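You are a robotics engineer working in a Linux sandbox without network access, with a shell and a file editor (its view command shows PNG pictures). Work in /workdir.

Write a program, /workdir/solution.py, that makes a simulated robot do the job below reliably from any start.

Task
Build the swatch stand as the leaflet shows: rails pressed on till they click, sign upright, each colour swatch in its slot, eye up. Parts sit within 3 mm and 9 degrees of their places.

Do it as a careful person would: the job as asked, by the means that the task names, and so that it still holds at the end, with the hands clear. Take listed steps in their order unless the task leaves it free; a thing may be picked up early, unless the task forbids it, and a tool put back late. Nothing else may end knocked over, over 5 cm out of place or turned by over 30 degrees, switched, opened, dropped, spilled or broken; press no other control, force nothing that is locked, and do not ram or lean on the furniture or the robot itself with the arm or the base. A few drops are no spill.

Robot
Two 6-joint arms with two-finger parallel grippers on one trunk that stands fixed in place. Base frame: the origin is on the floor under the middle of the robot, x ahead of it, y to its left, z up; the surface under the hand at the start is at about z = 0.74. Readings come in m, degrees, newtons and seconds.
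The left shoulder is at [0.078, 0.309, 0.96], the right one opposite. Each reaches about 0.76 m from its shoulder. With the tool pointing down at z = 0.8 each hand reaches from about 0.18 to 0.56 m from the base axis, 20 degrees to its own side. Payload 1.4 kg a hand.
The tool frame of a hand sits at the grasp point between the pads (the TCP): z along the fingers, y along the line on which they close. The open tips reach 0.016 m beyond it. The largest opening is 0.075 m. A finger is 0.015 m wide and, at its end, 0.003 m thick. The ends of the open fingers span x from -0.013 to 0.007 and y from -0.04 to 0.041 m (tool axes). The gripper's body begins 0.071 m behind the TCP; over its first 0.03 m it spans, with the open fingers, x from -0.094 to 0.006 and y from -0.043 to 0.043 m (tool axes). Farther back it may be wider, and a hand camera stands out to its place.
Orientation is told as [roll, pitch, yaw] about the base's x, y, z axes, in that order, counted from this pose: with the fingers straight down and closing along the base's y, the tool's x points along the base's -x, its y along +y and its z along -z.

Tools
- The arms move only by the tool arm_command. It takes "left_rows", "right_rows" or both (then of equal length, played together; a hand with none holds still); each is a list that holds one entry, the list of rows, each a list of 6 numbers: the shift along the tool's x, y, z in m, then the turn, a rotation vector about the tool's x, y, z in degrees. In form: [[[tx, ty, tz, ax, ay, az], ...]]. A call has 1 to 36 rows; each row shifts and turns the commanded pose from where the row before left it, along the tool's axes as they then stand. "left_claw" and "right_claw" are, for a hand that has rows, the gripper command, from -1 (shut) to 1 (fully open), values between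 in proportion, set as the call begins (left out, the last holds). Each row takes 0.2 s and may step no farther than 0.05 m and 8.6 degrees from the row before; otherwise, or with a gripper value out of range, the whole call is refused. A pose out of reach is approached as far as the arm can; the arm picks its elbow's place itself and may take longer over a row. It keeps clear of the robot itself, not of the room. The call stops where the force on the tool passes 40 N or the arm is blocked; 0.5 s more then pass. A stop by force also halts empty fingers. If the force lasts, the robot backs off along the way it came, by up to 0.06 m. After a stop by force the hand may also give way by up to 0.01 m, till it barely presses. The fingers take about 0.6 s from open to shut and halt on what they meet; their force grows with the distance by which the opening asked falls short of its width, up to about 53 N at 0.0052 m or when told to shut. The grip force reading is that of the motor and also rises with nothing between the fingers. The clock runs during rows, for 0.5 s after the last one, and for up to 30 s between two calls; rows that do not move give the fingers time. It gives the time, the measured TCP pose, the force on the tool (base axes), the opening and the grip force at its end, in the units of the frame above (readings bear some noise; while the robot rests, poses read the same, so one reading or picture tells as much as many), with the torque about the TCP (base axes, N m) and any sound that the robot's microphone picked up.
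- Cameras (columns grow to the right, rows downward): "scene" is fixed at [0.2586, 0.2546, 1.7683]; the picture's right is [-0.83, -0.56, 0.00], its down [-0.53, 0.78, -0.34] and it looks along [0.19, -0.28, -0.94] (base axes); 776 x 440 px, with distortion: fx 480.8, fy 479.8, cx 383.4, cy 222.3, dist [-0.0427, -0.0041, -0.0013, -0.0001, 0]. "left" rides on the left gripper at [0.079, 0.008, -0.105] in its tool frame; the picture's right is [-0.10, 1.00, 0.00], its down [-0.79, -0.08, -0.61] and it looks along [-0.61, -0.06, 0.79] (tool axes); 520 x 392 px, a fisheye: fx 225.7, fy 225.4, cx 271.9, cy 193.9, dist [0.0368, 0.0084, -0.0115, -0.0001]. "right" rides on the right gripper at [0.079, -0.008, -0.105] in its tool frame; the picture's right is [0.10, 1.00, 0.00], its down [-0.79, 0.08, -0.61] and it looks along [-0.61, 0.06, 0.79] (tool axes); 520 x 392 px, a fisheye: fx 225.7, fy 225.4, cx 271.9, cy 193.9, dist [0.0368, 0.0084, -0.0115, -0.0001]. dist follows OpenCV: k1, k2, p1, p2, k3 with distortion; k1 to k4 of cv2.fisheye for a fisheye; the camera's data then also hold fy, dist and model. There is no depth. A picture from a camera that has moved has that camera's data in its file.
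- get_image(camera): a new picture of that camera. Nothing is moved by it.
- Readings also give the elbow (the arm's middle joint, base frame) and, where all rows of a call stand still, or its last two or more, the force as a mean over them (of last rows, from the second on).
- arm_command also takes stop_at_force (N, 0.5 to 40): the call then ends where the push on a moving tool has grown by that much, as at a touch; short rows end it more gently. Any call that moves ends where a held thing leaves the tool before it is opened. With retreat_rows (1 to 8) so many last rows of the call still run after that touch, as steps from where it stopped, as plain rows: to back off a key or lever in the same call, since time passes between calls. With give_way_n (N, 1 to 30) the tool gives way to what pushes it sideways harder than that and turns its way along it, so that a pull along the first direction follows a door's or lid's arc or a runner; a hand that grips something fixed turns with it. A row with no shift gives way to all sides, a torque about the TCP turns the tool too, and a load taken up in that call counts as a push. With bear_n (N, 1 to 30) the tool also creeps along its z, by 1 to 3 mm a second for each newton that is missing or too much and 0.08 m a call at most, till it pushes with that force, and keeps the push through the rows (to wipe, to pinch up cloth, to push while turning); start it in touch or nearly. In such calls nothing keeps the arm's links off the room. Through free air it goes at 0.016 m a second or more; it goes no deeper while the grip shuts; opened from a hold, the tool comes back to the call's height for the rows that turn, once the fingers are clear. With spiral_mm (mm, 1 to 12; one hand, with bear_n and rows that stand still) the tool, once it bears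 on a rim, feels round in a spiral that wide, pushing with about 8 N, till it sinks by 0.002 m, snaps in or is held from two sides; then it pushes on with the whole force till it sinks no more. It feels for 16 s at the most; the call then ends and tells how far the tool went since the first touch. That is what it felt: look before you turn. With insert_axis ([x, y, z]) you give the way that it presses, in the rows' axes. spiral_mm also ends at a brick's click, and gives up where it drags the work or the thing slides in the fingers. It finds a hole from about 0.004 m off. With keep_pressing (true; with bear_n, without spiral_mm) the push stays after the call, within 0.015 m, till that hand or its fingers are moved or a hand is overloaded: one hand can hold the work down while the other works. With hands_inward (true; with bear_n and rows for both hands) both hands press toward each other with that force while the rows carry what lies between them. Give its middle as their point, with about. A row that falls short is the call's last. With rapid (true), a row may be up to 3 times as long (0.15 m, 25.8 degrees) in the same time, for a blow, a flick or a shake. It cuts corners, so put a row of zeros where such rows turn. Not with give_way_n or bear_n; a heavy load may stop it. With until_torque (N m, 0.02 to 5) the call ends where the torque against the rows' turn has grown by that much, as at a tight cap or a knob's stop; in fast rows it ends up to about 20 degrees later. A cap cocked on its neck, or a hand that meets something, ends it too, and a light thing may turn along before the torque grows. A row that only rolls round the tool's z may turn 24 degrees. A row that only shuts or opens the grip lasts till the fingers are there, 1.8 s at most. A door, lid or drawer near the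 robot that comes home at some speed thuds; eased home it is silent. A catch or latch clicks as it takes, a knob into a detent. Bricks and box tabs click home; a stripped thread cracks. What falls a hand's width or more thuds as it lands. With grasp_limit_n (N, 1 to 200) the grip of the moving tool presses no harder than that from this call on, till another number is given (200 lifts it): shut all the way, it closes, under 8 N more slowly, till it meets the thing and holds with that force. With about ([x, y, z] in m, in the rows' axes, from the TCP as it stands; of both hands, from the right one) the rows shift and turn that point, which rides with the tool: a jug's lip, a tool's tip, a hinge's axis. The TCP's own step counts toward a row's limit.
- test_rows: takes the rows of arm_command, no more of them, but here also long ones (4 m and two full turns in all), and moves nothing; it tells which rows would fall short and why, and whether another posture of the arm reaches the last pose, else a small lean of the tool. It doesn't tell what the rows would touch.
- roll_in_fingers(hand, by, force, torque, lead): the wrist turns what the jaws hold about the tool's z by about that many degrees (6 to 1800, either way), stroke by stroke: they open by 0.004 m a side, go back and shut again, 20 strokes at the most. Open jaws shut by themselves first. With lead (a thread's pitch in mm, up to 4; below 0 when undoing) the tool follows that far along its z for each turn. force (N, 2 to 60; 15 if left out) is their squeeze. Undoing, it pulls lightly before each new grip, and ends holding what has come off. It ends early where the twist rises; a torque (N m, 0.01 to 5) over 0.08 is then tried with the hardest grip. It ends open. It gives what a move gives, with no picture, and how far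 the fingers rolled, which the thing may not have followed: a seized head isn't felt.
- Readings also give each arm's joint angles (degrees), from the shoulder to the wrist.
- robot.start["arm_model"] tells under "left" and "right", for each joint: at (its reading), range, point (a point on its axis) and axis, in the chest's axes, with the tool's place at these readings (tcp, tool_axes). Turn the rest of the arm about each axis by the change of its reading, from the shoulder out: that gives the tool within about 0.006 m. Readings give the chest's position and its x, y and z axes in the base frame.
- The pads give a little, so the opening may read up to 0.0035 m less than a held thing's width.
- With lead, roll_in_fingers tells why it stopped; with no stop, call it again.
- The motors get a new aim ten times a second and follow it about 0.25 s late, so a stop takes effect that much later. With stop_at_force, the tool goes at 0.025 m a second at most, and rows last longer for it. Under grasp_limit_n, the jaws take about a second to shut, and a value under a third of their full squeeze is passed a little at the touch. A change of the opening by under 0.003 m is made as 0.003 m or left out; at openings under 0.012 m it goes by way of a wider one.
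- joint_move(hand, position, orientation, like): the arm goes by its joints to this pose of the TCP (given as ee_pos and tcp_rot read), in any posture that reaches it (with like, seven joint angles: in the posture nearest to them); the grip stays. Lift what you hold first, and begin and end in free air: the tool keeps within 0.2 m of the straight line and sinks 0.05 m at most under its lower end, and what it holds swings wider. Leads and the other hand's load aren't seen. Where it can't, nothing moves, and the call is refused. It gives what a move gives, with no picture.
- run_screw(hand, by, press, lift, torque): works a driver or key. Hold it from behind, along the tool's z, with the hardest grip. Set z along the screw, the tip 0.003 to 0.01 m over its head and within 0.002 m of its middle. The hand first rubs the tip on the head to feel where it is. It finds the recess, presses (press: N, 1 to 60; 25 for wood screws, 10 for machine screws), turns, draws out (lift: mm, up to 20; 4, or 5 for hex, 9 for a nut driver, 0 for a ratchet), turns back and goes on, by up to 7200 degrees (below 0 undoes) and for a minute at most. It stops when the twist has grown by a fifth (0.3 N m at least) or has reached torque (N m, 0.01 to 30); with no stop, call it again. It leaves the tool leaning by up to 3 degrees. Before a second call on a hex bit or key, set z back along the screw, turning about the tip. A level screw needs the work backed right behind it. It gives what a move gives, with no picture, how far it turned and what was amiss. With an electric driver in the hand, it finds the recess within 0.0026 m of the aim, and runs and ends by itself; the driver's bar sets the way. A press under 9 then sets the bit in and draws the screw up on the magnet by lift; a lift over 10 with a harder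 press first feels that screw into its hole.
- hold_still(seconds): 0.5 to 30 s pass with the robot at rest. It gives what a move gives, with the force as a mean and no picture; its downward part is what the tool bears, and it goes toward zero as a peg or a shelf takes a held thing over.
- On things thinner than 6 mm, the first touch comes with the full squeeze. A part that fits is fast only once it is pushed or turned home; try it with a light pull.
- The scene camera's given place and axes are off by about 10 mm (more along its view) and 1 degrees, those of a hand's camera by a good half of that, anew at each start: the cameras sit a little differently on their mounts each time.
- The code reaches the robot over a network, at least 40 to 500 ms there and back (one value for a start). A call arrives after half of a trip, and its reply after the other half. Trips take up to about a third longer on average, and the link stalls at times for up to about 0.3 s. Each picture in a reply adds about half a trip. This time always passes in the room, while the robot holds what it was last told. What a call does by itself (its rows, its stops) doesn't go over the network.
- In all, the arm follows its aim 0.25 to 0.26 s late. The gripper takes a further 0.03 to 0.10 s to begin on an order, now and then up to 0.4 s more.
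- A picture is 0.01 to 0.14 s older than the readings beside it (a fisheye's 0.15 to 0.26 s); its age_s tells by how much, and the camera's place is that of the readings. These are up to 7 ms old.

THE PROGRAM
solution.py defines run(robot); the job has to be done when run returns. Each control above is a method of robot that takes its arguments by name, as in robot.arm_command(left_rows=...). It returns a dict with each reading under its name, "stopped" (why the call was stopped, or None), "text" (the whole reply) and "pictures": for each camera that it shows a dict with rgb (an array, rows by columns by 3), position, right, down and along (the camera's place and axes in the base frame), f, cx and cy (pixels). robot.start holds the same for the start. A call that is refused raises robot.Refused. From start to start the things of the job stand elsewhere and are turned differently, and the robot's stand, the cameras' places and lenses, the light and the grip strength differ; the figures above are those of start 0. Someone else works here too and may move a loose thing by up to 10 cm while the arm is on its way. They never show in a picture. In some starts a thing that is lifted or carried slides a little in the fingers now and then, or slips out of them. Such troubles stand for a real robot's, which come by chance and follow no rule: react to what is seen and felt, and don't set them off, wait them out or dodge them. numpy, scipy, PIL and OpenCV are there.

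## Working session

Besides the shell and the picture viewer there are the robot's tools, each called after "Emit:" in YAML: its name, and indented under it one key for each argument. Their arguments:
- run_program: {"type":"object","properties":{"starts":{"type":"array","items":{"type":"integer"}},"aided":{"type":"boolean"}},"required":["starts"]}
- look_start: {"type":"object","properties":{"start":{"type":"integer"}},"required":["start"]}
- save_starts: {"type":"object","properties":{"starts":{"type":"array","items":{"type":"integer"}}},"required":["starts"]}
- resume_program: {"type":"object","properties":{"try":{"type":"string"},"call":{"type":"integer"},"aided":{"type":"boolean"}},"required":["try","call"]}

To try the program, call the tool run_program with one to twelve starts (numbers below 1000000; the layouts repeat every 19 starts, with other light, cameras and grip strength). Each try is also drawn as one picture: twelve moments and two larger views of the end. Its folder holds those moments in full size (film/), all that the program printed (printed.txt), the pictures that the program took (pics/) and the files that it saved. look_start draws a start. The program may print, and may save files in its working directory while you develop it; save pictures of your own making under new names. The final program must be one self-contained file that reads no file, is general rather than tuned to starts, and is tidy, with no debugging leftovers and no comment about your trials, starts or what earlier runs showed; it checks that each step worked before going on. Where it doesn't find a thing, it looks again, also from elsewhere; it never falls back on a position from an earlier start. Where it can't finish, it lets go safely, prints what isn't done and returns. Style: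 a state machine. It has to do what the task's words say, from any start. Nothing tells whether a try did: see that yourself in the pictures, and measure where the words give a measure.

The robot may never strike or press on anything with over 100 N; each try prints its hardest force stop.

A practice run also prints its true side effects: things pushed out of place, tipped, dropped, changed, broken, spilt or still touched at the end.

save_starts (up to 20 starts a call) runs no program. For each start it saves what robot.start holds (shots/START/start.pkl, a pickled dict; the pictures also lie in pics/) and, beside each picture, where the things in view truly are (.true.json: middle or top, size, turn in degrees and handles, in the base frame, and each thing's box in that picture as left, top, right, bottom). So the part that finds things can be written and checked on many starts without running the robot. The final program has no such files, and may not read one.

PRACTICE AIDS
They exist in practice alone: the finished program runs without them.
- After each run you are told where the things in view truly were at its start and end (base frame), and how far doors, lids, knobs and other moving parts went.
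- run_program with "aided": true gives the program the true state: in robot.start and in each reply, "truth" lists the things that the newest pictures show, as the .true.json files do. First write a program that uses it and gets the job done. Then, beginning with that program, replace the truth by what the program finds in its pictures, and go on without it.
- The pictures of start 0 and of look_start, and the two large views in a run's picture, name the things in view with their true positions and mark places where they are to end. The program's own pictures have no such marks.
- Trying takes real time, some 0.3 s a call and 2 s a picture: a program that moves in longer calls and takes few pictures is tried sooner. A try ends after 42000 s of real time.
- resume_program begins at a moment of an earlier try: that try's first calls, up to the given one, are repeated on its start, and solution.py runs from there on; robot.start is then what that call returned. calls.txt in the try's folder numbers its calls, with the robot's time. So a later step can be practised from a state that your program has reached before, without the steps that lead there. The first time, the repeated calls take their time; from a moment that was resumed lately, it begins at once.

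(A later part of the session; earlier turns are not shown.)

```bash
cd /workdir; cat src/b_rig.py
```

```text
from a_base import *

# ---------------------------------------------------------------- moving and looking

TIPS = np.array([3.0, 0.0, 14.0])
STILL = [0.0] * 6
DRAG = 0.15
EASE = np.array([1, 2, 3, 2, 1]) / 9
PUSHED = spread((1.5, 1.5, 0), (0, 0, 0.6))
STORED = spread(2, 0.5)


class Trouble(Exception):
    """A step did not come out as it should; a thing may be lost and have to be found anew."""

    def __init__(self, message, lost=None):
        super().__init__(message)
        self.lost = lost


def between(A, B, step, turn):
    """Poses on the straight way from A to B, the last one being B."""
    shift, angle = distance(A, B)
    count = int(max(1, np.ceil(shift / step), np.ceil(angle / turn)))
    return [nudged(A, difference(A, B) * k / count) for k in range(1, count + 1)]


def eased(poses):
    """The same way in steps that grow at its start and shrink at its end, so that the soft joints do not swing."""
    shares = np.cumsum(np.convolve(np.ones(len(poses) - 1), EASE))
    steps = np.minimum(shares.astype(int), len(poses) - 2)
    return [nudged(poses[k], difference(poses[k], poses[k + 1]) * (share - k)) for k, share in zip(steps, shares)]


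def row_between(A, B):
    step = inv(A) @ B
    return [*map(float, step[:3, 3] / 1000), *map(float, Rotation.from_matrix(step[:3, :3]).as_rotvec(degrees=True))]


def tips_at(position, yaw=0, lean=0, tilt=0):
    """The tool pose that puts the middle of the fingertips at a place."""
    return tool_pose(position, yaw, lean, tilt) @ pose(-TIPS)


def looking_at(target, yaw, lean=25, reach=200):
    """The tool pose whose camera sees a place well clear of the fingers."""
    return tool_pose(target, yaw, lean) @ pose((0.31 * reach - 79, 0, 105 - 0.95 * reach))


@cache
def gripper_points(opening):
    """Points on the fingers, the gripper's body and its camera, in the tool's axes."""
    points = []
    for z in np.r_[15, 12:-61:-4]:
        rear, front = np.interp(-z, (-15, 24, 60), (-1.5, -38, -72)), np.interp(-z, (-15, -12), (3, 7.4))
        thick = np.interp(-z, (-15, 14, 52, 60), (2.5, 7.6, 23.4, 26))
        points += [(x, side * (opening / 2 + y), z) for x in np.linspace(rear, front, int((front - rear) / 4) + 2)
                   for y in (0, thick) for side in (-1, 1)]
    points += product(np.linspace(-94, 7, 9), np.linspace(-45, 45, 9), (-66,))
    points += product(np.linspace(55, 100, 4), (-25, 0, 25), (-85,))
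    return np.array(points)


def clearance(points, bodies):
    """Least distance from the points to the table and to the boxes of the bodies (below 0: inside)."""
    least = points[:, 2].min() - TABLE_Z
    for body in bodies:
        local = apply(inv(body.T), points)
        near = (np.maximum(body.low.min(0)[:3] - local, local - body.high.max(0)[:3]) < 25).all(1)
        if near.any():
            out = body.outside(points[near])
            least = min(least, (np.linalg.norm(np.maximum(out, 0), axis=2) + np.minimum(out.max(2), 0)).min())
    return least


class Rig:
    """The robot's two arms and cameras, and the things that have been found so far."""

    def __init__(self, robot):
        self.robot, self.belief, self.scene, self.unseen = robot, Belief(), [], []
        self.arms = [Arm(name, self.belief, robot.start) for name in ("left", "right")]
        self.stations = [Frame(self.belief) for _ in range(6)]
        self.reply, self.clicks, self.hands_gap = robot.start, 0, 185

    def note(self, *words):
        pass

    def other(self, arm):
        return self.arms[1 - self.arms.index(arm)]

    def play(self, arm, commands, opening=None, rest=3, **options):
        """Runs an arm through commanded poses. Returns whether it got to the last one."""
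        if opening is not None:
            options[arm.name + "_claw"] = float(np.clip(opening / 37.5 - 1, -1, 1))
        poses = [arm.command]
        for T in commands:
            poses += between(poses[-1], T, 48, 8.4)
        poses += [poses[-1]] * rest
        for first in range(0, len(poses) - 1, 36):
            some = poses[first:first + 37]
            rows = [STILL if A is B else row_between(A, B) for A, B in zip(some, some[1:])]
            self.reply = self.robot.arm_command(**{arm.name + "_rows": [rows]}, **options)
            arrived = self.take_reply(arm, some)
            if not arrived:
                break
        if arm.held and opening is None and arm.opening < arm.grip_width / 2:
            part, arm.held = arm.held, None
            part.put(None, part.T, np.zeros(6))
            raise Trouble(f"the {part.name} slipped out of the fingers", part)
        if "meet the other arm" in self.reply["text"]:
            self.hands_gap += 15
            raise Trouble("the arms are in each other's way")
        return arrived

    def take_reply(self, arm, poses):
        """Notes the readings, any click, and the pose that the arm is now commanded to."""
        for each in self.arms:
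            each.read(self.reply)
        self.clicks += bool(re.search("heard:.*(snap|click)", self.reply["text"]))
        short = re.search(r"out of reach.*?row (\d+).*?short by ([\d.]+) m and ([\d.]+)", self.reply["text"])
        if self.reply["stopped"]:
            arm.command, arm.heading = arm.reading, np.zeros(6)
        elif short:
            A, B = poses[int(short[1]) - 1], poses[int(short[1])]
            shift, angle = distance(A, B)
            missing = (1000 * float(short[2]) + 5 * float(short[3])) / (shift + 5 * angle + 1e-6)
            arm.command, arm.astray = nudged(A, difference(A, B) * max(0, 1 - missing)), True
        else:
            arm.command = poses[-1]
        return not (self.reply["stopped"] or short)

    def move(self, arm, *targets, pace=30, free=True, load=0, **options):
        """Takes the true tool through the targets on straight lines, leading each joint by its friction.
        With a load (N), the held part bears down and is dragged along."""
        poses, commands, start = [arm.T], [], arm.joints
        for T in targets:
            poses += between(poses[-1], T, pace, pace / 5)
        joints = start
        for before, T in zip(poses, poses[1:]):
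            goal = arm.aim(T)
            arm.heading = np.where(np.abs(goal - joints) > 0.04, np.sign(goal - joints), arm.heading)
            lead = arm.heading * (arm.friction + BACKLASH) + arm.slack
            if load:
                lead += arm.wind_up(load * (DRAG * unit((T - before)[:3, 3] + 1e-9) - UP), arm.held.T[:3, 3])
            commands.append(arm.commanded(goal + lead))
            start, joints = joints, goal
        arrived = self.play(arm, eased([arm.command, *commands]), **options)
        if arrived and free and not load and not arm.astray:
            arm.learn_lag(arm.joints - start)
        return arrived

    def push(self, arm, forces):
        """Presses the fingertips straight down with each force (N) in turn."""
        commands = [arm.commanded(arm.joints + arm.wind_up(-force * UP, apply(arm.T, TIPS))) for force in forces]
        self.play(arm, [shifted(T, (max(0, 2 - frame_room(T)), 0, 0)) for T in commands])
        arm.heading = np.zeros(6)

    def outline(self, arm, opening):
        """Points on a gripper and on what it holds, in the tool's axes."""
        load = [apply(arm.held.mean, arm.held.points[::6])] if arm.held else []
        return np.vstack([gripper_points(round(opening)), *load])

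    def obstacles(self, arm):
        return [body for body in self.scene + self.unseen if body is not arm.held]

    def travel(self, arm, goal, opening=None):
        """Goes to a pose by the joints, as far over and in front of the things on the table as needed."""
        points, things, plans = self.outline(arm, max(opening or 0, arm.opening)), self.obstacles(arm), []
        start = arm.T
        enough = min(20, *(clearance(apply(T, points), things) - 2 for T in (start, goal)))
        for rise, back in sorted(product((0, 30, 60, 100), (0, 50, 100, 160)), key=sum):
            top = max(start[2, 3], goal[2, 3]) + rise
            stops = [shifted(T, (-np.clip(T[0, 3] - 380, 0, back), 0, top - T[2, 3])) for T in (start, goal)] if rise + back else []
            if any(arm.room(T) < 1 for T in stops):
                continue
            joints = [arm.inverse(T)[0] for T in (start, *stops, goal)]
            way = [arm.chain(q)[0] for a, b in zip(joints, joints[1:])
                   for q in np.linspace(a, b, int(np.abs(b - a).max() / 4) + 2)[1:]][:-1] + [goal]
            plans.append((min(min(clearance(apply(T, points), things), 20 + frame_room(T)) for T in way), way))
            if plans[-1][0] >= enough:
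                break
        self.move(arm, *max(plans, key=lambda plan: plan[0])[1], pace=45, opening=opening)
        if self.reply["stopped"] or distance(arm.T, goal)[0] > 40:
            raise Trouble("the arm was stopped on its way")
        if arm.astray:
            self.recommand(arm)

    def recommand(self, arm):
        """Gives an arm its commanded pose outright, which is only roughly known once a row has fallen short."""
        angles = Rotation.from_matrix(arm.command[:3, :3] @ TOOL_DOWN).as_euler("xyz", degrees=True)
        arm.astray = False
        self.reply = self.robot.joint_move(hand=arm.name, position=(arm.command[:3, 3] / 1000).tolist(),
                                           orientation=angles.tolist(), like=list(self.reply[arm.name + "_joint angles"]))
        self.take_reply(arm, [arm.command] * 2)

    def within_reach(self, arm, T, elbow=40):
        """The pose, drawn back toward the shoulder until it is within reach with the elbow bent this much."""
        for _ in range(40):
            if min(arm.inverse(T)[1], arm.inverse(arm.chain(arm.aim(T))[0])[1]) >= 2 and arm.aim(T)[2] >= elbow:
                break
            T = shifted(T, 4 * unit((arm.base - T[:3, 3]) * (1, 1, 0)))
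        return T

    def watch(self, arm, target):
        """Brings a hand's camera to its own side of a place, out of the other hand's way."""
        T = tool_pose(target + (-80, 205 * arm.side, 85), -25 * arm.side, 25) @ pose((-79, 0, 105))
        gap = arm.side * (arm.chain(arm.aim(T))[0] - self.other(arm).reading)[1, 3]
        T = shifted(T, (0, arm.side * max(0, self.hands_gap - gap), 0))
        if distance(arm.T, T)[0] > 25 or arm.side * (T - arm.T)[1, 3] > 8:
            self.travel(arm, T, 0)

    def settle(self, arm, T, within=1.0, tries=3):
        """Repeats a move until the readings are at its goal."""
        for _ in range(tries):
            shift, angle = distance(arm.T, T)
            if shift < within and angle < within / 2:
                return
            self.move(arm, T)

    def grip(self, arm, opening, **options):
        self.play(arm, [], opening, rest=1, **options)

    def look(self, arm):
        """A picture taken once the arm has come to rest."""
        for _ in range(3):
            time.sleep(0.3)
            picture = self.robot.get_image(camera=arm.name)["pictures"][arm.name]
            if distance(camera_pose(picture), arm.reading @ arm.mount)[0] < 2.5:
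                break
            self.play(arm, [])
        view, other = View(arm, picture, self.scene), self.other(arm)
        if np.linalg.norm((other.T - arm.T)[:3, 3]) < 300:
            points = gripper_points(round(other.opening))
            _, y, z = points.T
            for piece in (z < -55, (z > -61) & (y <= 0), (z > -61) & (y >= 0)):
                view.hide(apply(other.T, points[piece]))
        view.take_tints([body for body in self.scene if body.kind == "swatch"], self.scene)
        return view

    def store(self, view, parent=None):
        """Keeps a picture usable after the hand has moved on, by giving its camera a frame of its own."""
        station = self.stations.pop(0)
        station.put(parent, inv(parent.T) @ view.camera.T if parent else view.camera.T, STORED)
        view.camera = station
        self.stations.append(station)
        return view

    def see(self, view, *bodies, need=0.4):
        """Fits bodies to a view. Returns the agreement, or 0 if it is less than needed."""
        score = fit(view, bodies, lambda: Marks.on_bodies(view, bodies, self.scene), need)
        return score * (score >= need)

    def follow(self, view, bodies, sigmas, pivot=None):
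        """Like see, but while the fit is poor allows for ever wider motions of the first body."""
        start, before, best, result = self.belief.save(), bodies[0].mean, 0.0, None
        for sigma in sigmas:
            bodies[0].loosen(sigma, pivot)
            score = self.see(view, *bodies)
            shift, angle = distance(before, bodies[0].mean)
            if score > max(best + 0.06, 0.35 + (shift + angle) / 80):
                best, result = score, self.belief.save()
            self.belief.restore(start)
            if best > 0.72:
                break
        self.belief.restore(result or start)
        return best

    def turn_over(self, view, part, margin):
        """Fits a part to a view as it is and turned over about its middle, which leaves its outline much the same.
        Keeps the way that explains more edges, and returns whether that is the turned one."""
        start, results, middle = self.belief.save(), [], part.height / 2 * UP
        for turn, doubt in ((np.eye(3), 0), (rx(180), margin)):
            part.mean = part.mean @ pose(middle, turn) @ pose(-middle)
            part.loosen(spread(1, 1))
            if self.see(view, part, need=0.5):
                results.append((Marks.on_bodies(view, [part], self.scene).evidence() - doubt, bool(doubt), self.belief.save()))
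            self.belief.restore(start)
        self.note("turn", [r[:2] for r in results])
        _, turned, result = max(results, key=lambda result: result[0], default=(0, False, start))
        self.belief.restore(result)
        return turned

    def keep_track(self, view, bodies):
        """Fits something that stands free, with what sits in it, to a view. While the fit is poor, allows that it
        was pushed, that the arm is off, and that it stands elsewhere. Raises Trouble if it does, or is not found."""
        body, start, before = bodies[0], self.belief.save(), bodies[0].T
        best, result = 0.0, None
        for doubt in (None, "pushed", "arm", "moved"):
            body.loosen(PUSHED * (doubt == "pushed"))
            self.belief.loosen(view.arm.block[12:], 6 * PLAY_SIGMA * (doubt == "arm"))
            if doubt == "moved":
                poses = [pose(before[:3, 3], rz(turn) @ before[:3, :3]) for turn in range(-24, 25, 4)]
                hunt([view], body, self.scene, poses, grid(110, 110, 5, 5), 0.5)
            else:
                self.see(view, *bodies, need=0.05)
            marks = Marks.on_bodies(view, bodies, self.scene)
            evidence = marks.evidence()
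            if evidence > max(1.07 * best + 5, 0.12 * len(marks)):
                best, result = evidence, self.belief.save()
                self.note("track", doubt, evidence, len(marks)) if doubt else None
            self.belief.restore(start)
            if result and marks.score() > {None: 0.72, "pushed": 0.55}.get(doubt, 1):
                break
        if not result:
            raise Trouble(f"the {body.name} is not where it was", body)
        self.belief.restore(result)
        if np.any(np.greater(distance(before, body.T), (15, 6))):
            raise Trouble(f"the {body.name} has moved")
```

```bash
cd /workdir; sed -n 1,390p src/c_job.py
```

```text
from b_rig import *

# ---------------------------------------------------------------- the job

LEAN = 20
WORK_PLACE, WORK_YAW = np.array([345, -5, TABLE_Z]), 180
FALLEN = spread((5, 5, 5), (4, 3, 3))
IN_SLOT = spread((0.5, 0.3, 0.2), (2.5, 0.5, 1))
IN_TRAY = IN_SLOT[[1, 0, 2, 4, 3, 5]]
IN_JAWS = spread((1.0, 0.15, 1.0), (0.5, 1.0, 0.5))
SLID = spread((0.5, 0.05, 0.5), (0.1, 0.5, 0.1))
CLICKED = spread(0.3, (0.5, 0.1, 0.1))
LET_GO = spread((0.6, 0.4, 3), (3, 1, 1))
HAND_OVER_X, HAND_OVER_Z = 420, 900
FEELING_SPOTS = ((0, 0), (0, 2), (0, -2), (2.5, -1), (2.5, 1.5), (-2.5, 1), (-2.5, -1.5), (0, -4), (0, 4))
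COLOUR_NAMES = [name for row in ROWS.values() for name in row]
SIGN_TILT = 4
PATIENCE = 8


def resting_poses(rail, centre, yaws):
    """A rail standing and lying on either side, for each yaw."""
    rests = [np.eye(4)] + [pose((0, side * rail.height / 2, 11), rx(90 * side)) for side in (-1, 1)]
    return [[pose(centre, rz(yaw)) @ rest for yaw in yaws] for rest in rests]


def standing(part):
    return part.T[2, 2] > 0.7


def rest_frame(part, up=UP):
    """A frame (in the part's axes) under the middle of the face that is down, and the part's width and height there."""
    size, local = (part.high[0] - part.low[0])[:3], up @ part.T[:3, :3]
    k = np.argmax(np.abs(local) * (part.kind == "swatch", 1, 1))
    z = np.sign(local[k]) * np.eye(3)[k]
    x = np.eye(3)[2 if part.kind == "swatch" and k < 2 else 0]
    y = np.cross(z, x)
    return pose(part.height / 2 * UP - size[k] / 2 * z, np.array([x, y, z]).T), size @ np.abs(y), size[k]


def side_room(points, bodies):
    """Least level distance from the points to anything that rises above them."""
    least = 25.0
    for body in bodies:
        out = body.outside(points)
        gaps = np.linalg.norm(np.maximum(out[..., :2], 0), axis=2) + np.minimum(out[..., :2].max(2), 0)
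        least = min(least, np.where(out[..., 2] < 0, gaps, least).min())
    return least


class Grasp:
    """A tool pose T in a part's axes, with the way back from it and the width that the jaws will meet."""

    def __init__(self, arm, part, T, back, width, poor):
        self.arm, self.part, self.T, self.back, self.width, self.poor = arm, part, T, back, width, poor
        self.opening = self.cost = None

    def before(self, step):
        return self.part.T @ shifted(self.T, self.back * step)


class Job(Rig):
    """The state machine: each state is a method that returns the next one, or raises Trouble."""

    def __init__(self, robot):
        super().__init__(robot)
        self.plinth, self.sign = make_plinth(self.belief), make_sign(self.belief)
        self.trays = {arm: make_tray(self.belief) for arm in self.arms}
        self.rails = {name: make_rail(self.belief, name) for name in ("low", "middle", "high")}
        self.swatches = [make_swatch(self.belief) for _ in COLOUR_NAMES]
        self.views, self.todo, self.done, self.lost, self.left_out = {}, [], [], [], []
        self.arm, self.troubles, self.slides, self.placing, self.homes = None, 0, 0, False, {}

    # ------------------------------------------------------------ finding things

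    def park(self, arm):
        place = tool_pose((330, 340 * arm.side, 930 + 60 * (arm.held is self.sign)), 0, 10)
        if distance(arm.T, place)[0] > 25:
            self.travel(arm, place)

    def view_from(self, arm, T):
        """Takes a free hand to a viewpoint if that is within reach and clear. Returns whether it did."""
        if arm.held or arm.room(T) < 2 or clearance(apply(T, gripper_points(75)), self.obstacles(arm)) < 12:
            return False
        self.park(self.other(arm))
        self.travel(arm, T, 75)
        return True

    def middle(self):
        return np.mean([tray.T[1, 3] for tray in self.trays.values()])

    def calibrate(self):
        """Finds how each camera sits on its hand from pictures of the fingers."""
        for arm in self.arms:
            self.move(arm, tool_pose((310, 330 * arm.side, 900), 0, 0), opening=75)
            for opening in (75, 30):
                self.grip(arm, opening)
                view = self.look(arm)
                fit(view, [arm], lambda: Marks.on_fingers(view), 0.4)
        return self.find_trays

    def find_trays(self):
        for arm, tray in self.trays.items():
            if tray not in self.scene:
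                self.find_tray(arm, tray)
        leaflet = make_leaflet(self.belief)
        leaflet.mean = pose(np.mean([tray.T[:3, 3] for tray in self.trays.values()], 0))
        self.unseen.append(leaflet)
        return self.find_parts

    def find_tray(self, arm, tray):
        """Finds a tray and the colours of its swatches, and keeps three pictures of it."""
        for x, y, yaw in ((430, 300, 0), (400, 240, 15), (400, 370, -15), (470, 300, 0)):
            self.move(arm, tool_pose((x, y * arm.side, 970), yaw * arm.side, 15), opening=75)
            view = self.look(arm)
            poses = [pose((545, 305 * arm.side, TABLE_Z), rz(turn)) for turn in range(-15, 16, 3)]
            if hunt([view], tray, [], poses, grid(140, 180, 5, 5), 0.85, bonus=swatch_contrast):
                break
        else:
            raise Trouble(f"the {arm.name} tray is not to be seen")
        swatches = [swatch for swatch in self.swatches if not swatch.parent][:len(TRAY_PLACES)]
        for swatch, place in zip(swatches, TRAY_PLACES):
            swatch.put(tray, pose((*place, TRAY_FLOOR), rz(-90)), IN_TRAY)
            tray.hole(*place, STRIP_TOP, 2.6, 15.8, chamfer=0)
        self.scene += [tray, *swatches]
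        self.views[tray] = [view]
        self.name_swatches()
        self.see(view, tray, *swatches)
        self.store(view, tray)
        for side in (1, -1):
            self.move(arm, self.within_reach(arm, tool_pose(apply(tray.T, (-45, 10 * side, 150)), 70 * side, 10)))
            view = self.look(arm)
            if self.see(view, tray, *swatches):
                self.views[tray].append(self.store(view, tray))
        self.name_swatches()
        self.move(arm, tool_pose((330, 340 * arm.side, 930), 0, 10))

    def name_swatches(self):
        found = [swatch for swatch in self.swatches if swatch.parent]
        colours = [swatch_colour(self.views[swatch.parent], swatch) for swatch in found]
        for swatch, name in zip(found, name_colours(colours, COLOUR_NAMES)):
            swatch.name, swatch.colour[:] = name + " swatch", COLOURS[name]
        self.note([s.name[:5] for s in found], np.array(colours[-6:]).round().tolist())

    def find_parts(self):
        """Finds the sign and the rails in the pictures of the trays."""
        def stand_sign(tray):
            self.sign.put(tray, pose((SIGN_STRIP_X, 0, TRAY_FLOOR), rz(-90)), IN_TRAY)
            return sum(Marks.on_bodies(view, [self.sign], self.scene + [self.sign]).score() for view in self.views[tray])

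        self.note("sign", [stand_sign(t) for t in self.trays.values()])
        tray = max(self.trays.values(), key=stand_sign)
        stand_sign(tray)
        tray.box((SIGN_STRIP_X - 7, -95, TRAY_FLOOR), (SIGN_STRIP_X + 7, 95, STRIP_TOP), "tray")
        self.scene.append(self.sign)
        start, sightings = self.belief.save(), []
        for rail, (tray, views) in product(self.rails.values(), self.views.items()):
            for poses in resting_poses(rail, apply(tray.T, (55, 0, TRAY_FLOOR)), yaw_of(tray.T) + np.arange(-114, -65, 6)):
                if hunt(views, rail, self.scene, poses, grid(65, 36, 4, 6, tray.T[:3, :3]), 0.33, tries=3, bonus=apart_from(self.scene, rail)):
                    evidence = sum(Marks.on_bodies(view, [rail], self.scene + [rail]).evidence() for view in views)
                    sightings.append((evidence, rail, views, rail.T))
                self.belief.restore(start)
        self.note([(round(e), r.name[0], T[:3, 3].round().tolist()) for e, r, _, T in sightings])
        for _, rail, views, T in sorted(sightings, key=lambda sighting: -sighting[0]):
            if rail not in self.scene and choose(views, rail, self.scene, [T], ON_LEVEL, 0.25, apart_from(self.scene, rail)):
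                self.scene.append(rail)
        self.lost = [rail for rail in self.rails.values() if rail not in self.scene]
        for rail in self.lost:
            rail.mean = pose((500, self.middle(), TABLE_Z))
        self.views = {}
        return self.read_leaflet

    def read_leaflet(self):
        """Gives each part its seat and puts the parts in the leaflet's order."""
        for row, rail in self.rails.items():
            rail.holder, rail.seat = self.plinth, pose((0, RAIL_Y[row], RAIL_Z))
        named = {swatch.name: swatch for swatch in self.swatches}
        self.todo = list(self.rails.values())
        for row, names in ROWS.items():
            for name, x in zip(names, SLOT_X):
                swatch = named[name + " swatch"]
                swatch.holder, swatch.seat = self.rails[row], pose((x, 0, RAIL_HEIGHT[row] - SLOT_DEPTH))
                self.todo.append(swatch)
        self.sign.holder, self.sign.seat = self.plinth, pose((0, RIDGE_Y, RIDGE_TOP - RIDGE_DEPTH))
        self.todo.append(self.sign)
        return self.find_plinth

    def find_plinth(self):
        self.plinth.mean = pose((470, self.middle(), TABLE_Z))
        for arm in self.arms:
            self.move(arm, tool_pose((460, self.middle() + 70 * arm.side, 950), -25 * arm.side, 25))
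            view = self.look(arm)
            self.see(view, *family(self.trays[arm], self.scene))
            poses = [self.plinth.T @ pose(rotation=rz(yaw)) for yaw in range(0, 360, 6)]
            if self.plinth in self.scene:
                self.keep_track(view, [self.plinth])
            elif hunt([view], self.plinth, self.scene, poses, grid(170, 130, 8, 8), 0.55, blur=3):
                self.scene.append(self.plinth)
            self.park(arm)
        if self.plinth not in self.scene:
            self.lost.insert(0, self.plinth)
        return self.search

    def look_around(self, place, thing):
        """Pictures of a place from up to three sides, each tied to the things that are known there."""
        views, known = [], [body for body in self.scene if body not in family(thing, self.scene)]
        for arm in sorted(self.arms, key=lambda arm: np.linalg.norm(arm.base - place)):
            bearing = np.degrees(np.arctan2(*(place - arm.base)[1::-1])) + 7 * self.troubles - 15
            for turn in (0, 60, -60):
                if len(views) < 3 and self.view_from(arm, self.within_reach(arm, looking_at(place, bearing + turn, 20, 290))):
                    view = self.look(arm)
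                    for holder in (body for body in (*self.trays.values(), self.plinth) if body in known):
                        self.see(view, *family(holder, known))
                    views.append(self.store(view))
        return views

    def search(self):
        """Finds whatever is lost: first around where it was, then all over the table."""
        while self.lost:
            thing = self.lost[0]
            last = np.r_[thing.T[:2, 3], TABLE_Z]
            others = [np.array([x, self.middle() + y, TABLE_Z]) for x in (330, 540) for y in (-300, 0, 300)]
            for place in [last] + sorted(others, key=lambda place: np.linalg.norm(place - last)):
                if self.locate(thing, place, self.look_around(place, thing)):
                    break
            else:
                if thing.kind in ("swatch", "sign"):
                    return self.give_up
                raise Trouble(f"the {thing.name} is not to be seen")
            self.scene += [thing] * (thing not in self.scene)
            self.lost.remove(thing)
        return self.draw_plinth

    def locate(self, thing, place, views):
        """Looks for a thing in pictures of a place. Returns whether it was found."""
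        guesses, sigma, need = [thing.T], FALLEN, 0.5
        if thing.kind == "rail":
            poses = sum(resting_poses(thing, place + 4 * UP, range(0, 180, 6)), [])
        elif thing.kind in ("plinth", "tray"):
            turns = range(0, 360, 6) if thing is self.plinth else range(-24, 25, 4)
            poses, sigma = [pose(place, rz(yaw_of(thing.T) + turn)) for turn in turns], ON_LEVEL
        else:
            poses = []
        if thing.holder:
            guesses.append(thing.holder.T @ thing.seat)
        for view in views:
            guesses += distinct(scan(view, family(thing, self.scene), poses, grid(140, 140, 7, 7), 3), 8)
        score = choose(views, thing, self.scene, guesses, sigma, need) if views else 0
        self.note("located", thing.name, score, thing.T[:3, 3], yaw_of(thing.T), thing.T[:3, 2])
        return score > 0

    def observe(self, arm, part):
        """Takes a picture, fits the things near the hand and then the part. Returns how well that fits."""
        view = self.look(arm)
        needed = self.plinth if part.parent in self.arms and part is self.arm.held and self.placing else part.parent
        for holder in (*self.trays.values(), self.plinth):
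            bodies = [body for body in family(holder, self.scene) if body is not part]
            if needed in bodies:
                self.keep_track(view, bodies)
            elif holder is not part and np.linalg.norm((holder.T - arm.T)[:2, 3]) < 200:
                self.see(view, *bodies, need=0.55)
        if part.parent in self.arms:
            edge_on = part.parent is arm and part.kind != "rail"
            return self.follow(view, [part], [k * SLID for k in ((0,) if edge_on else (1, 5, 14))], TIPS)
        if part.parent:
            return self.see(view, *family(part, self.scene))
        self.keep_track(view, family(part, self.scene))

    # ------------------------------------------------------------ setting the plinth

    def work_room(self, T):
        """The least margin with which both hands reach the seats of a plinth that stands at T."""
        places = [(x, RAIL_Y[row], RAIL_Z + RAIL_HEIGHT[row] + 90) for row in ("low", "high") for x in SLOT_X[::3]]
        places += [(8, RAIL_Y[row], RAIL_Z + 4) for row in self.rails if self.rails[row] in self.todo]
        return min(arm.room(T @ tips_at(place, 180, LEAN)) for place in places for arm in self.arms)

    def work_pose(self):
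        """Where the plinth is best worked on: between the trays, its front to the left."""
        rim = np.array([(x, y, 6) for x in np.linspace(-210, 105, 22) for y in np.linspace(-92, 92, 13)])
        things = [body for body in self.scene if not body.parent and body is not self.plinth]
        poses = [pose(WORK_PLACE + step, rz(WORK_YAW)) for step in sorted(grid(20, 100, 10, 10), key=np.linalg.norm)]
        return max(poses, key=lambda T: min(self.work_room(T), 20) + 5 * min(side_room(apply(T, rim), things), 10))

    def plinth_way(self, goal):
        start = self.plinth.T
        if abs(wrap(WORK_YAW - yaw_of(start))) < 15 and start[0, 3] < goal[0, 3] + 30:
            return between(start, goal, 10, 3)
        open_place = pose((WORK_PLACE[0] + 20, self.middle(), TABLE_Z), start[:3, :3])
        turned = pose(open_place[:3, 3], goal[:3, :3])
        return between(start, open_place, 10, 5) + between(open_place, turned, 10, 5) + between(turned, goal, 10, 5)

    def plan_slide(self, body, way):
        """A hold on one of its bars that takes a body far along its way, and how far."""
        plans, free = [], [arm for arm in self.arms if not arm.held]
        for arm, (bar, width), x, yaw, lean, tilt in product(free, body.bars, (0, -35, 35, -70, 70, -88, 88), (0, 180), (LEAN, 5, 35), range(-24, 25, 8)):
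            grasp = Grasp(arm, body, bar @ tips_at((x, 0, 0.2 * abs(tilt)), yaw, lean, tilt), UP, width, False)
            room = min(arm.room(grasp.before(0)), arm.room(grasp.before(30)))
            if room > 5:
                steps = next((k for k, T in enumerate(way) if arm.room(T @ grasp.T) < 8 or tilt and T[0, 3] < WORK_PLACE[0] + 90), len(way))
                worth = min(steps, 25) + 0.3 * steps + 5 * (steps == len(way)) - abs(tilt) - abs(x) / 20 - abs(lean - LEAN) / 10 + min(room, 20) / 10
                plans.append((worth, steps, grasp))
        for _, steps, grasp in sorted(plans, key=lambda plan: -plan[0]):
            grasp.opening = grasp.width + 22
            points = gripper_points(grasp.opening)
            if steps and min(clearance(apply(grasp.before(step), points), self.obstacles(grasp.arm)) for step in (0, 25)) > 0:
                return grasp, steps
        raise Trouble(f"there is no way to slide the {body.name}", body)

    def slide(self, body, way):
        """Slides the plinth or a tray over the table, as far along a way as one hold allows."""
        grasp, steps = self.plan_slide(body, way)
        self.note("plan", body.name, grasp.arm.name, steps, len(way), grasp.T[:3, 3], grasp.T[:3, 2], way[-1][:2, 3])
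        arm, across = grasp.arm, unit(grasp.T[:3, 1] * (1, 1, 0))
        self.park(self.other(arm))
        self.close_in(grasp, 85)
        self.shut(grasp)
        held = inv(body.T) @ arm.T
        held = shifted(held, across * (across @ (grasp.T - held)[:3, 3]))
        self.move(arm, *[shifted(T @ held, UP) for T in way[:steps]], pace=15, free=False)
        at = arm.T @ inv(held)
        body.put(None, pose((*at[:2, 3], TABLE_Z), rz(yaw_of(at))), ON_LEVEL)
        self.grip(arm, grasp.opening)
        self.move(arm, self.within_reach(arm, shifted(arm.T, 60 * UP)))
        self.observe(arm, body)

    def draw_plinth(self):
        """Slides and turns the plinth until both hands can work on it."""
        goal, turn = self.work_pose(), abs(wrap(WORK_YAW - yaw_of(self.plinth.T)))
        self.note("room", self.work_room(goal), self.work_room(self.plinth.T), turn)
        if turn < 8 and self.work_room(self.plinth.T) > min(self.work_room(goal) - 8, 15) - 2 * self.slides:
            return self.next_part
        self.count_slide()
        self.slide(self.plinth, self.plinth_way(goal))
        for arm in self.arms:
            self.park(arm)
        return self.draw_plinth

    def count_slide(self):
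        self.slides += 1
        if self.slides > 16:
            raise Trouble("sliding does not bring things within reach")

    def draw_tray(self):
        """Slides a tray nearer, until the next part can be drawn straight up out of its slot."""
        part = self.todo[0]
        tray, start = part.parent, part.parent.mean
        rim = np.array([(x, y, 6) for x in np.linspace(-127, 127, 13) for y in (-135, 135)])
        for length, bearing in product(range(10, 200, 10), (0, -15, 15, -30, 30)):
            step = -rz(bearing)[:, 0]
            tray.mean = shifted(start, length * step)
            if side_room(apply(tray.T, rim), [self.plinth]) > 0 and self.plan_grasp(part, 1.5 + length / 50):
                break
        else:
            tray.mean = start
            raise Trouble("there is no way to take the " + part.name, part)
        tray.mean = start
        self.homes.setdefault(tray, start)
        self.count_slide()
        self.slide(tray, between(start, shifted(start, (length + 10) * step), 10, 3))
        return self.pick

    def return_trays(self):
        """Slides the trays that were drawn nearer back to where they stood."""
        for tray, home in self.homes.items():
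            if distance(tray.T, home)[0] > 20:
                self.count_slide()
                self.slide(tray, between(tray.T, home, 10, 3))
                return self.return_trays
        return self.inspect

    # ------------------------------------------------------------ taking parts

    def next_part(self):
        if not self.todo:
            return self.return_trays
        part, self.placing = self.todo[0], False
        if part.parent not in self.arms:
            if part.kind != "rail" and self.at_seat(part):
                return self.check
            return self.pick if standing(part) else self.read_part
        self.arm = part.parent
        if part.mean[2, 2] < -0.7:
            return self.carry
        return self.hand_over if self.rights(self.arm, part, inv(part.mean)) else self.set_down

    def read_part(self):
        """Looks at a part that lies to see which way its slots or its eye point."""
        part = self.todo[0]
        middle = apply(part.T, part.height / 2 * UP)
        for turn, reach, side, arm in product((0, 25, -25, 50, -50), (190, 230), (90, -90), self.arms):
```

```bash
cd /workdir; sed -n 391,770p src/c_job.py
```

```text
            if self.view_from(arm, looking_at(middle, yaw_of(part.T) + side + turn, 25, reach)):
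                self.observe(arm, part)
                self.turn_over(self.look(arm), part, 0.1)
                break
        return self.pick

    def grasps(self, part):
        """Ways to take a part from above, cheapest first: cost, place, bite, yaw, lean and tilt."""
        deepest = min(max(rest_frame(part)[2] - 3, 4), dict(rail=22, swatch=14, sign=16)[part.kind])
        if part.kind == "rail":
            spots = (0, 30, 60) if standing(part) else (55, 70, 85)
            places = {side * x: (x - spots[0]) / 10 for x in spots for side in (-1, 1)}
        else:
            places = {0: 0} if standing(part) else {-12: 0, -18: 1, -5: 2}
        tilts = (-3, 0, 3) if part.parent else range(-33, 34, 3)
        return sorted((places[x] + abs(tilt) / 2 + abs(lean - LEAN) / 8 + 12 * (deepest / bite - 1), x, bite, yaw, lean, tilt)
                      for x, bite, yaw, lean, tilt in product(places, np.linspace(deepest, 3, 6), (0, 180), (LEAN, 5, -10), tilts))

    @staticmethod
    def rights(arm, part, T):
        """Whether handing a part over from a grasp leaves it more upright in the other hand."""
        if part.kind == "rail":
            return T[0, 3] * T[0, 0] < 0 and T[2, 1] * arm.side < 0.5
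        return T[2, 0] > 0.7 and T[2, 3] < part.height / 2

    def serves(self, grasp):
        """Whether a grasp suits what comes after it."""
        arm, part, T = grasp.arm, grasp.part, grasp.T
        if not standing(part):
            return self.rights(arm, part, T)
        if grasp.poor:
            return part.kind == "rail"
        if part is not self.sign and T[0, 0] < 0:
            T = pose(rotation=rz(180)) @ T
        return T[0, 0] > 0 and arm.room(part.holder.T @ part.seat @ self.upright(T)) > 0

    @staticmethod
    def upright(T):
        """A grasp as it is once the jaws have set the part's faces along their own."""
        return tips_at(apply(T, TIPS), 180, -np.degrees(np.arcsin(T[2, 0])))

    def plan_grasp(self, part, least=np.inf):
        """The cheapest grasp of a part that is within reach and clear of its neighbours, if there is one."""
        rest, width, height = rest_frame(part)
        best, things = None, self.scene + self.unseen
        for (cost, x, bite, yaw, lean, tilt), arm in product(self.grasps(part), self.arms):
            if cost >= least:
                break
            grasp = Grasp(arm, part, rest @ tips_at((x, 0, height - bite - width / 2 * abs(rx(tilt)[2, 1])), yaw, lean, tilt),
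                          rest[:3, :3] @ rz(yaw) @ rx(tilt) @ UP, width, bite < min(7, height - 1) or abs(x) > 30 and standing(part))
            way = [grasp.before(step) for step in (0, 10, 25)]
            if min(arm.room(way[0]), arm.room(way[2])) < 3 or not self.serves(grasp):
                continue
            for opening in np.minimum(width + np.array([16, 10, 24]), 75):
                gap = min(clearance(apply(T, gripper_points(opening)), things) for T in way)
                total = cost + 4 * max(0, 2.5 - gap) ** 2 + 0.2 * max(0, 6 - gap) + max(0, 3 - arm.room(way[0]) / 10)
                if gap > 0 and total < least:
                    best, least, grasp.opening, grasp.cost = grasp, total, opening, total
                    self.info = (x, bite, yaw, lean, tilt, gap)
        return best

    def close_in(self, grasp, far=60):
        """Brings the open jaws around a part, guided by pictures."""
        arm, part = grasp.arm, grasp.part
        self.travel(arm, self.within_reach(arm, grasp.before(far)), grasp.opening)
        for step, within in ((25, 2.5), (0, 1.5), (None, None)):
            self.observe(arm, part)
            if step == 0:
                self.settle(arm, grasp.before(25), 2.5, 1)
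            if step is not None:
                self.move(arm, grasp.before(step), pace=10 + step)
        self.settle(arm, grasp.before(0), 1.5, 2)

    def shut(self, grasp):
        self.grip(grasp.arm, 0)
        if not grasp.width - 3 < grasp.arm.opening < grasp.width + 6:
            self.grip(grasp.arm, grasp.opening)
            raise Trouble(f"the {grasp.part.name} is not between the fingers", grasp.part)

    def take(self, grasp):
        """Shuts the jaws, which sets the part's faces along their own."""
        arm, part = grasp.arm, grasp.part
        self.shut(grasp)
        T = inv(arm.T) @ part.T
        face = T[:3, np.abs(T[1, :3]).argmax()]
        turn = Rotation.align_vectors([(0, 1, 0)], [face * np.sign(face[1])])[0].as_matrix()
        T = shifted(pose(rotation=turn) @ shifted(T, -TIPS), TIPS)
        T[1, 3] -= apply(T, (0, 0, part.height / 2))[1]
        part.put(arm, T, IN_JAWS)
        arm.held, arm.grip_width = part, grasp.width

    def let_go(self, arm, holder, sigma):
        part, arm.held = arm.held, None
        part.put(holder, inv(holder.T) @ part.T if holder else part.T, sigma)
        self.grip(arm, min(arm.grip_width + 14, 75))

    def pick(self):
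        part = self.todo[0]
        in_tray = part.parent in self.trays.values()
        grasp = self.plan_grasp(part, 8 if in_tray else np.inf)
        if not grasp and in_tray:
            return self.draw_tray
        if not grasp:
            raise Trouble("there is no way to take the " + part.name, part)
        self.note("grasp", part.name, grasp.cost, grasp.arm.name, grasp.opening, np.round(self.info, 1))
        arm = self.arm = grasp.arm
        self.park(self.other(arm))
        self.close_in(grasp)
        self.take(grasp)
        if part.kind == "rail" and self.at_seat(part):
            return self.press
        if grasp.poor:
            return self.pull_free
        start = arm.T
        self.move(arm, self.within_reach(arm, shifted(start, 18 * UP), 0), pace=6, free=False, rest=0)
        self.move(arm, self.within_reach(arm, shifted(start, 65 * UP)), rest=1)
        return self.next_part

    def pull_free(self):
        """Slides a rail that is hemmed in to where the fingers have room beside it."""
        arm, part = self.arm, self.arm.held
        held, start, things = part.mean, part.T, self.obstacles(arm)
        foot = apply(start @ rest_frame(part)[0], [(x, y * rest_frame(part)[1], 5) for x in np.linspace(-99, 99, 23) for y in (-0.5, 0.5)])
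        least, shift, part.parent = np.inf, np.zeros(3), None
        for step in sorted(grid(20, 30, 20, 10, rz(yaw_of(start))), key=np.linalg.norm)[1:]:
            if arm.room(shifted(arm.T, step)) > 2 and min(side_room(foot + step * share, things) for share in (0.5, 1)) > 2:
                part.mean = shifted(start, step)
                grasp = self.plan_grasp(part, least - 1)
                if grasp:
                    least, shift = grasp.cost, step
        part.parent, part.mean = arm, held
        self.note("pull", shift, least)
        self.move(arm, shifted(arm.T, shift), pace=6, free=False)
        self.let_go(arm, None, ON_LEVEL)
        self.move(arm, self.within_reach(arm, shifted(arm.T, 50 * UP)))
        self.observe(arm, part)
        return self.pick

    def hand_over(self):
        """Turns a part that lay on its side halfway up and lets the other hand take it from its own side."""
        giver, taker, part = self.arm, self.other(self.arm), self.arm.held
        stage = pose((HAND_OVER_X, 0, HAND_OVER_Z), rx(45 * giver.side))
        rest, width, height = rest_frame(part, -giver.side * giver.T[:3, 1] if part.kind == "rail" else part.T[:3, 2])
        place = min((stage @ pose(rotation=rz(yaw)) @ inv(rest) for yaw in (0, 180)), key=lambda T: (T @ inv(part.mean))[2, 2])
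        spot = (-8, 0, max(height - 20, 3)) if part.kind == "rail" else (0, 0, height - 14)
        grasp = Grasp(taker, part, inv(place) @ stage @ tips_at(spot, 0, LEAN), rest[:3, 2], width, False)
        grasp.opening = width + 20
        self.travel(giver, place @ inv(part.mean))
        self.observe(giver, part)
        if part.kind == "rail":
            self.travel(taker, self.within_reach(taker, grasp.before(70)), grasp.opening)
            if self.turn_over(self.look(taker), part, 12):
                raise Trouble(f"the {part.name} is the other way up")
        self.close_in(grasp, 70)
        self.take(grasp)
        giver.held = None
        self.grip(giver, min(giver.grip_width + 24, 75))
        self.move(giver, giver.T @ pose((0, 0, -40)), giver.T @ pose((0, 0, -90)), pace=15)
        self.park(giver)
        self.observe(taker, part)
        return self.next_part

    def put_on_table(self, arm):
        """Sets what a hand holds down on a free place."""
        part = arm.held
        rest = rest_frame(part, -arm.T[:3, 2])[0]
        points, things = self.outline(arm, 60), self.obstacles(arm)
        poses = [pose((x, y * arm.side, TABLE_Z), rz(yaw)) @ inv(rest) @ inv(part.mean)
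                 for x, y, yaw in product((310, 270), (290, 350, 230, 410), (90, -90, 0, 180))]
        T = max(poses, key=lambda T: min(arm.room(T), clearance(apply(shifted(T, 25 * UP), points), things),
                                         side_room(apply(T @ part.mean, part.points), things), 15))
        self.park(self.other(arm))
        self.travel(arm, shifted(T, 50 * UP))
        self.move(arm, shifted(T, -2 * UP), pace=6, free=False)
        part.mean = inv(arm.T) @ T @ part.mean
        self.let_go(arm, None, ON_LEVEL)
        self.move(arm, shifted(arm.T, 60 * UP))
        return part

    def set_down(self):
        """Lays down a part that has to be taken another way."""
        self.observe(self.arm, self.put_on_table(self.arm))
        return self.next_part

    # ------------------------------------------------------------ placing parts

    def over_seat(self, part, height):
        """The tool pose that holds a part this far above its seat."""
        return part.holder.T @ shifted(part.seat, height * UP) @ inv(part.mean)

    def offset(self, part):
        """Shift (mm) and turn (degrees) of a part from its seat, in its holder's axes."""
        T = inv(part.holder.T) @ part.T
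        step = difference(part.seat, T @ pose(rotation=rz(180 * (T[0, 0] < 0 and part is not self.sign))))
        return np.r_[step[:3], np.degrees(step[3:])]

    def at_seat(self, part):
        return np.all(np.abs(self.offset(part)) < ((3, 3, 7, 8, 4, 3) if part.kind == "rail" else (2.5, 2.5, 4, 8.5, 5, 5)))

    def carry(self):
        """Brings a part over its seat, while the other hand watches how it sits in the fingers."""
        arm, part, self.placing = self.arm, self.arm.held, True
        if part is not self.sign and self.over_seat(part, 0)[0, 0] > 0:
            part.mean = part.mean @ pose(rotation=rz(180))
        watcher = self.other(arm)
        self.travel(arm, self.within_reach(arm, self.over_seat(part, part.depth + 55)))
        self.watch(watcher, apply(part.T, (0, 0, 20)))
        seen = self.observe(watcher, part)
        self.observe(arm, part)
        self.move(arm, self.over_seat(part, part.depth + 15))
        seen += self.observe(watcher, part)
        self.observe(arm, part)
        if not seen and self.troubles < 2:
            raise Trouble(f"the {part.name} is not to be seen in the fingers")
        return self.lead_in if part is self.sign else self.insert

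    def lead_in(self):
        """Dips one corner of the sign into the ridge, slides it to the slot's end and brings the other corner down."""
        arm, sign = self.arm, self.sign
        corner = np.array([sign.high[0, 0], 0, 0])

        def tipped(inset, aside, height, tilt=SIGN_TILT):
            return self.plinth.T @ sign.seat @ pose(corner + (-inset, aside, height), ry(tilt)) @ pose(-corner) @ inv(sign.mean)

        def corner_heights():
            self.observe(self.other(arm), sign)
            self.note("corners", self.offset(sign), apply(inv(self.plinth.T @ sign.seat) @ sign.T, corner))
            return apply(inv(self.plinth.T @ sign.seat) @ sign.T, [corner, -corner])[:, 2]

        for aside in -arm.side * np.array([0.7, 0.7, 2.5, -1.5]):
            self.move(arm, tipped(5, aside, sign.depth + 4), pace=6)
            self.observe(arm, sign)
            corner_heights()
            self.settle(arm, tipped(5, aside, sign.depth + 4), 0.8, 2)
            self.move(arm, tipped(5, aside, sign.depth - 7), pace=2, free=False)
            if corner_heights()[0] < sign.depth - 3.5:
                break
        else:
            raise Trouble("the sign's corner does not find the slot")
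        self.move(arm, tipped(-2, 0, sign.depth - 7), tipped(-2, 0, 3, 0), tipped(0, 0, 0, 0), pace=2, free=False)
        if corner_heights().max() > 5:
            raise Trouble("the sign does not go in")
        return self.release

    def insert(self):
        arm, part = self.arm, self.arm.held
        self.move(arm, self.over_seat(part, part.depth + 4))
        self.observe(arm, part)
        self.note("off", self.offset(part))
        self.settle(arm, self.over_seat(part, part.depth + 4), 1.2, 2)
        if distance(arm.T, self.over_seat(part, part.depth + 4))[0] > 6:
            raise Trouble(f"the {part.name} cannot be brought over its seat")
        self.move(arm, self.over_seat(part, 0), pace=3, free=False)
        self.note("in", self.offset(part))
        return self.feel

    def feel(self):
        """Circles and twists a part that stands on the rim, at one spot after the other, till it sinks in."""
        arm, part = self.arm, self.arm.held
        rim, spots = self.offset(part)[2], list(FEELING_SPOTS)
        while (here := self.offset(part))[2] > part.depth - (3 if part.kind == "rail" else 5.5):
            if not spots:
                raise Trouble(f"the {part.name} does not go in")
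            spot = spots.pop(0)
            middle = np.r_[here[:2] if here[2] < min(rim - 0.8, part.depth - 2) else spot, min(here[2], part.depth)]
            way = [pose(middle + 2 * rz(angle)[:, 1], rz(2 * np.sin(np.radians(1.5 * angle)))) for angle in range(0, 481, 30)]
            self.move(arm, *[part.holder.T @ part.seat @ T @ inv(part.mean) for T in (*way, pose(middle))], load=4.5)
            self.note("felt", spot, self.offset(part))
        return self.press if part.kind == "rail" else self.release

    def press(self):
        for force in (29, 37):
            if not self.clicks:
                self.push(self.arm, [*np.linspace(5, force, 7), force, force, force / 2, 2])
        if not self.clicks:
            raise Trouble(f"the {self.arm.held.name} does not click")
        return self.release

    def release(self):
        arm, part = self.arm, self.arm.held
        self.plinth.loosen(PUSHED)
        self.move(arm, shifted(arm.T, -self.offset(part)[2] * UP), free=False)
        self.note("let go", self.offset(part))
        self.let_go(arm, part.holder, IN_SLOT)
        part.put(part.holder, part.seat, CLICKED if part.kind == "rail" else LET_GO)
        self.move(arm, shifted(arm.T, 45 * UP), pace=15)
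        return self.check

    def in_place(self, part):
        """Looks at a part from the stand's front, and from elsewhere as long as it is not seen in its place."""
        def seen_by(arm):
            part.put(part.holder, part.seat, LET_GO)
            seen = self.observe(arm, part)
            self.note("left", seen, self.offset(part))
            return seen and self.at_seat(part)

        left, right = self.arms
        top = apply(part.holder.T @ part.seat, (part.height - 5) * UP)
        self.watch(left, top)
        return seen_by(left) or any(self.view_from(arm, looking_at(top, yaw, 25, 190)) and seen_by(arm)
                                    for arm, yaw in ((left, -85), (left, -50), (right, 70), (left, -115)))

    def check(self):
        """A rail has shown by its click that it is home; anything else has to be seen in its place."""
        part = self.todo[0]
        if part.kind == "rail":
            self.plinth.bars.append((shifted(part.seat, max(part.height - 16, 4) * UP), part.width))
        elif not self.in_place(part):
            raise Trouble(f"the {part.name} is not in its place", part)
        self.done.append(self.todo.pop(0))
        self.troubles = self.clicks = 0
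        return self.next_part

    # ------------------------------------------------------------ ending and recovering

    def inspect(self):
        """Looks at every loose part of the finished stand once more."""
        self.park(self.arms[1])
        for part in sorted((part for part in self.done if part.kind != "rail"), key=lambda part: part.seat[0, 3]):
            if not self.in_place(part):
                self.done.remove(part)
                self.todo.append(part)
                raise Trouble(f"the {part.name} has left its place", part)
        return self.finish

    def finish(self):
        for arm in self.arms:
            self.park(arm)

    def give_up(self):
        """Lets go safely, and goes on with the other parts unless they depend on this one."""
        for arm in self.arms:
            if arm.held:
                self.put_on_table(arm)
        if not self.todo or self.todo[0].kind == "rail":
            return self.finish
        self.left_out.append(self.todo.pop(0))
        self.lost = [thing for thing in self.lost if thing not in self.left_out]
        self.troubles = 0
        return self.search

    def back_off(self):
        """Gets both hands clear; what they hold stays in them. After repeated trouble the arms are trusted less."""
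        for arm in sorted(self.arms, key=lambda arm: bool(arm.held)):
            if self.troubles > 1:
                self.belief.fade(arm.block[:12], 0.9, np.r_[OFFSET_SIGMA, SAG_SIGMA])
            if arm.held:
                self.move(arm, self.within_reach(arm, shifted(arm.T, 50 * UP)), pace=15)
            elif clearance(apply(arm.T, gripper_points(round(arm.opening))), self.scene) < 20:
                self.move(arm, self.within_reach(arm, shifted(arm.T, -50 * arm.T[:3, 2])), pace=15)
            self.park(arm)
        if self.troubles > PATIENCE:
            return self.give_up
        return self.search if self.todo or self.done else self.find_trays

    def step(self, state):
        return state()

    def run(self, state=None):
        state = state or self.calibrate
        while state:
            try:
                state = self.step(state)
            except (Trouble, self.robot.Refused) as trouble:
                self.note("TROUBLE", trouble)
                self.troubles += 1
                lost = getattr(trouble, "lost", None)
                if lost and lost.parent not in self.arms and lost not in self.lost:
                    self.lost.append(lost)
                state = self.back_off if self.troubles <= PATIENCE + 3 else None
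        if self.left_out or self.todo or not self.done:
            print("Not done:", ", ".join(part.name for part in self.left_out + self.todo) or "everything")
```

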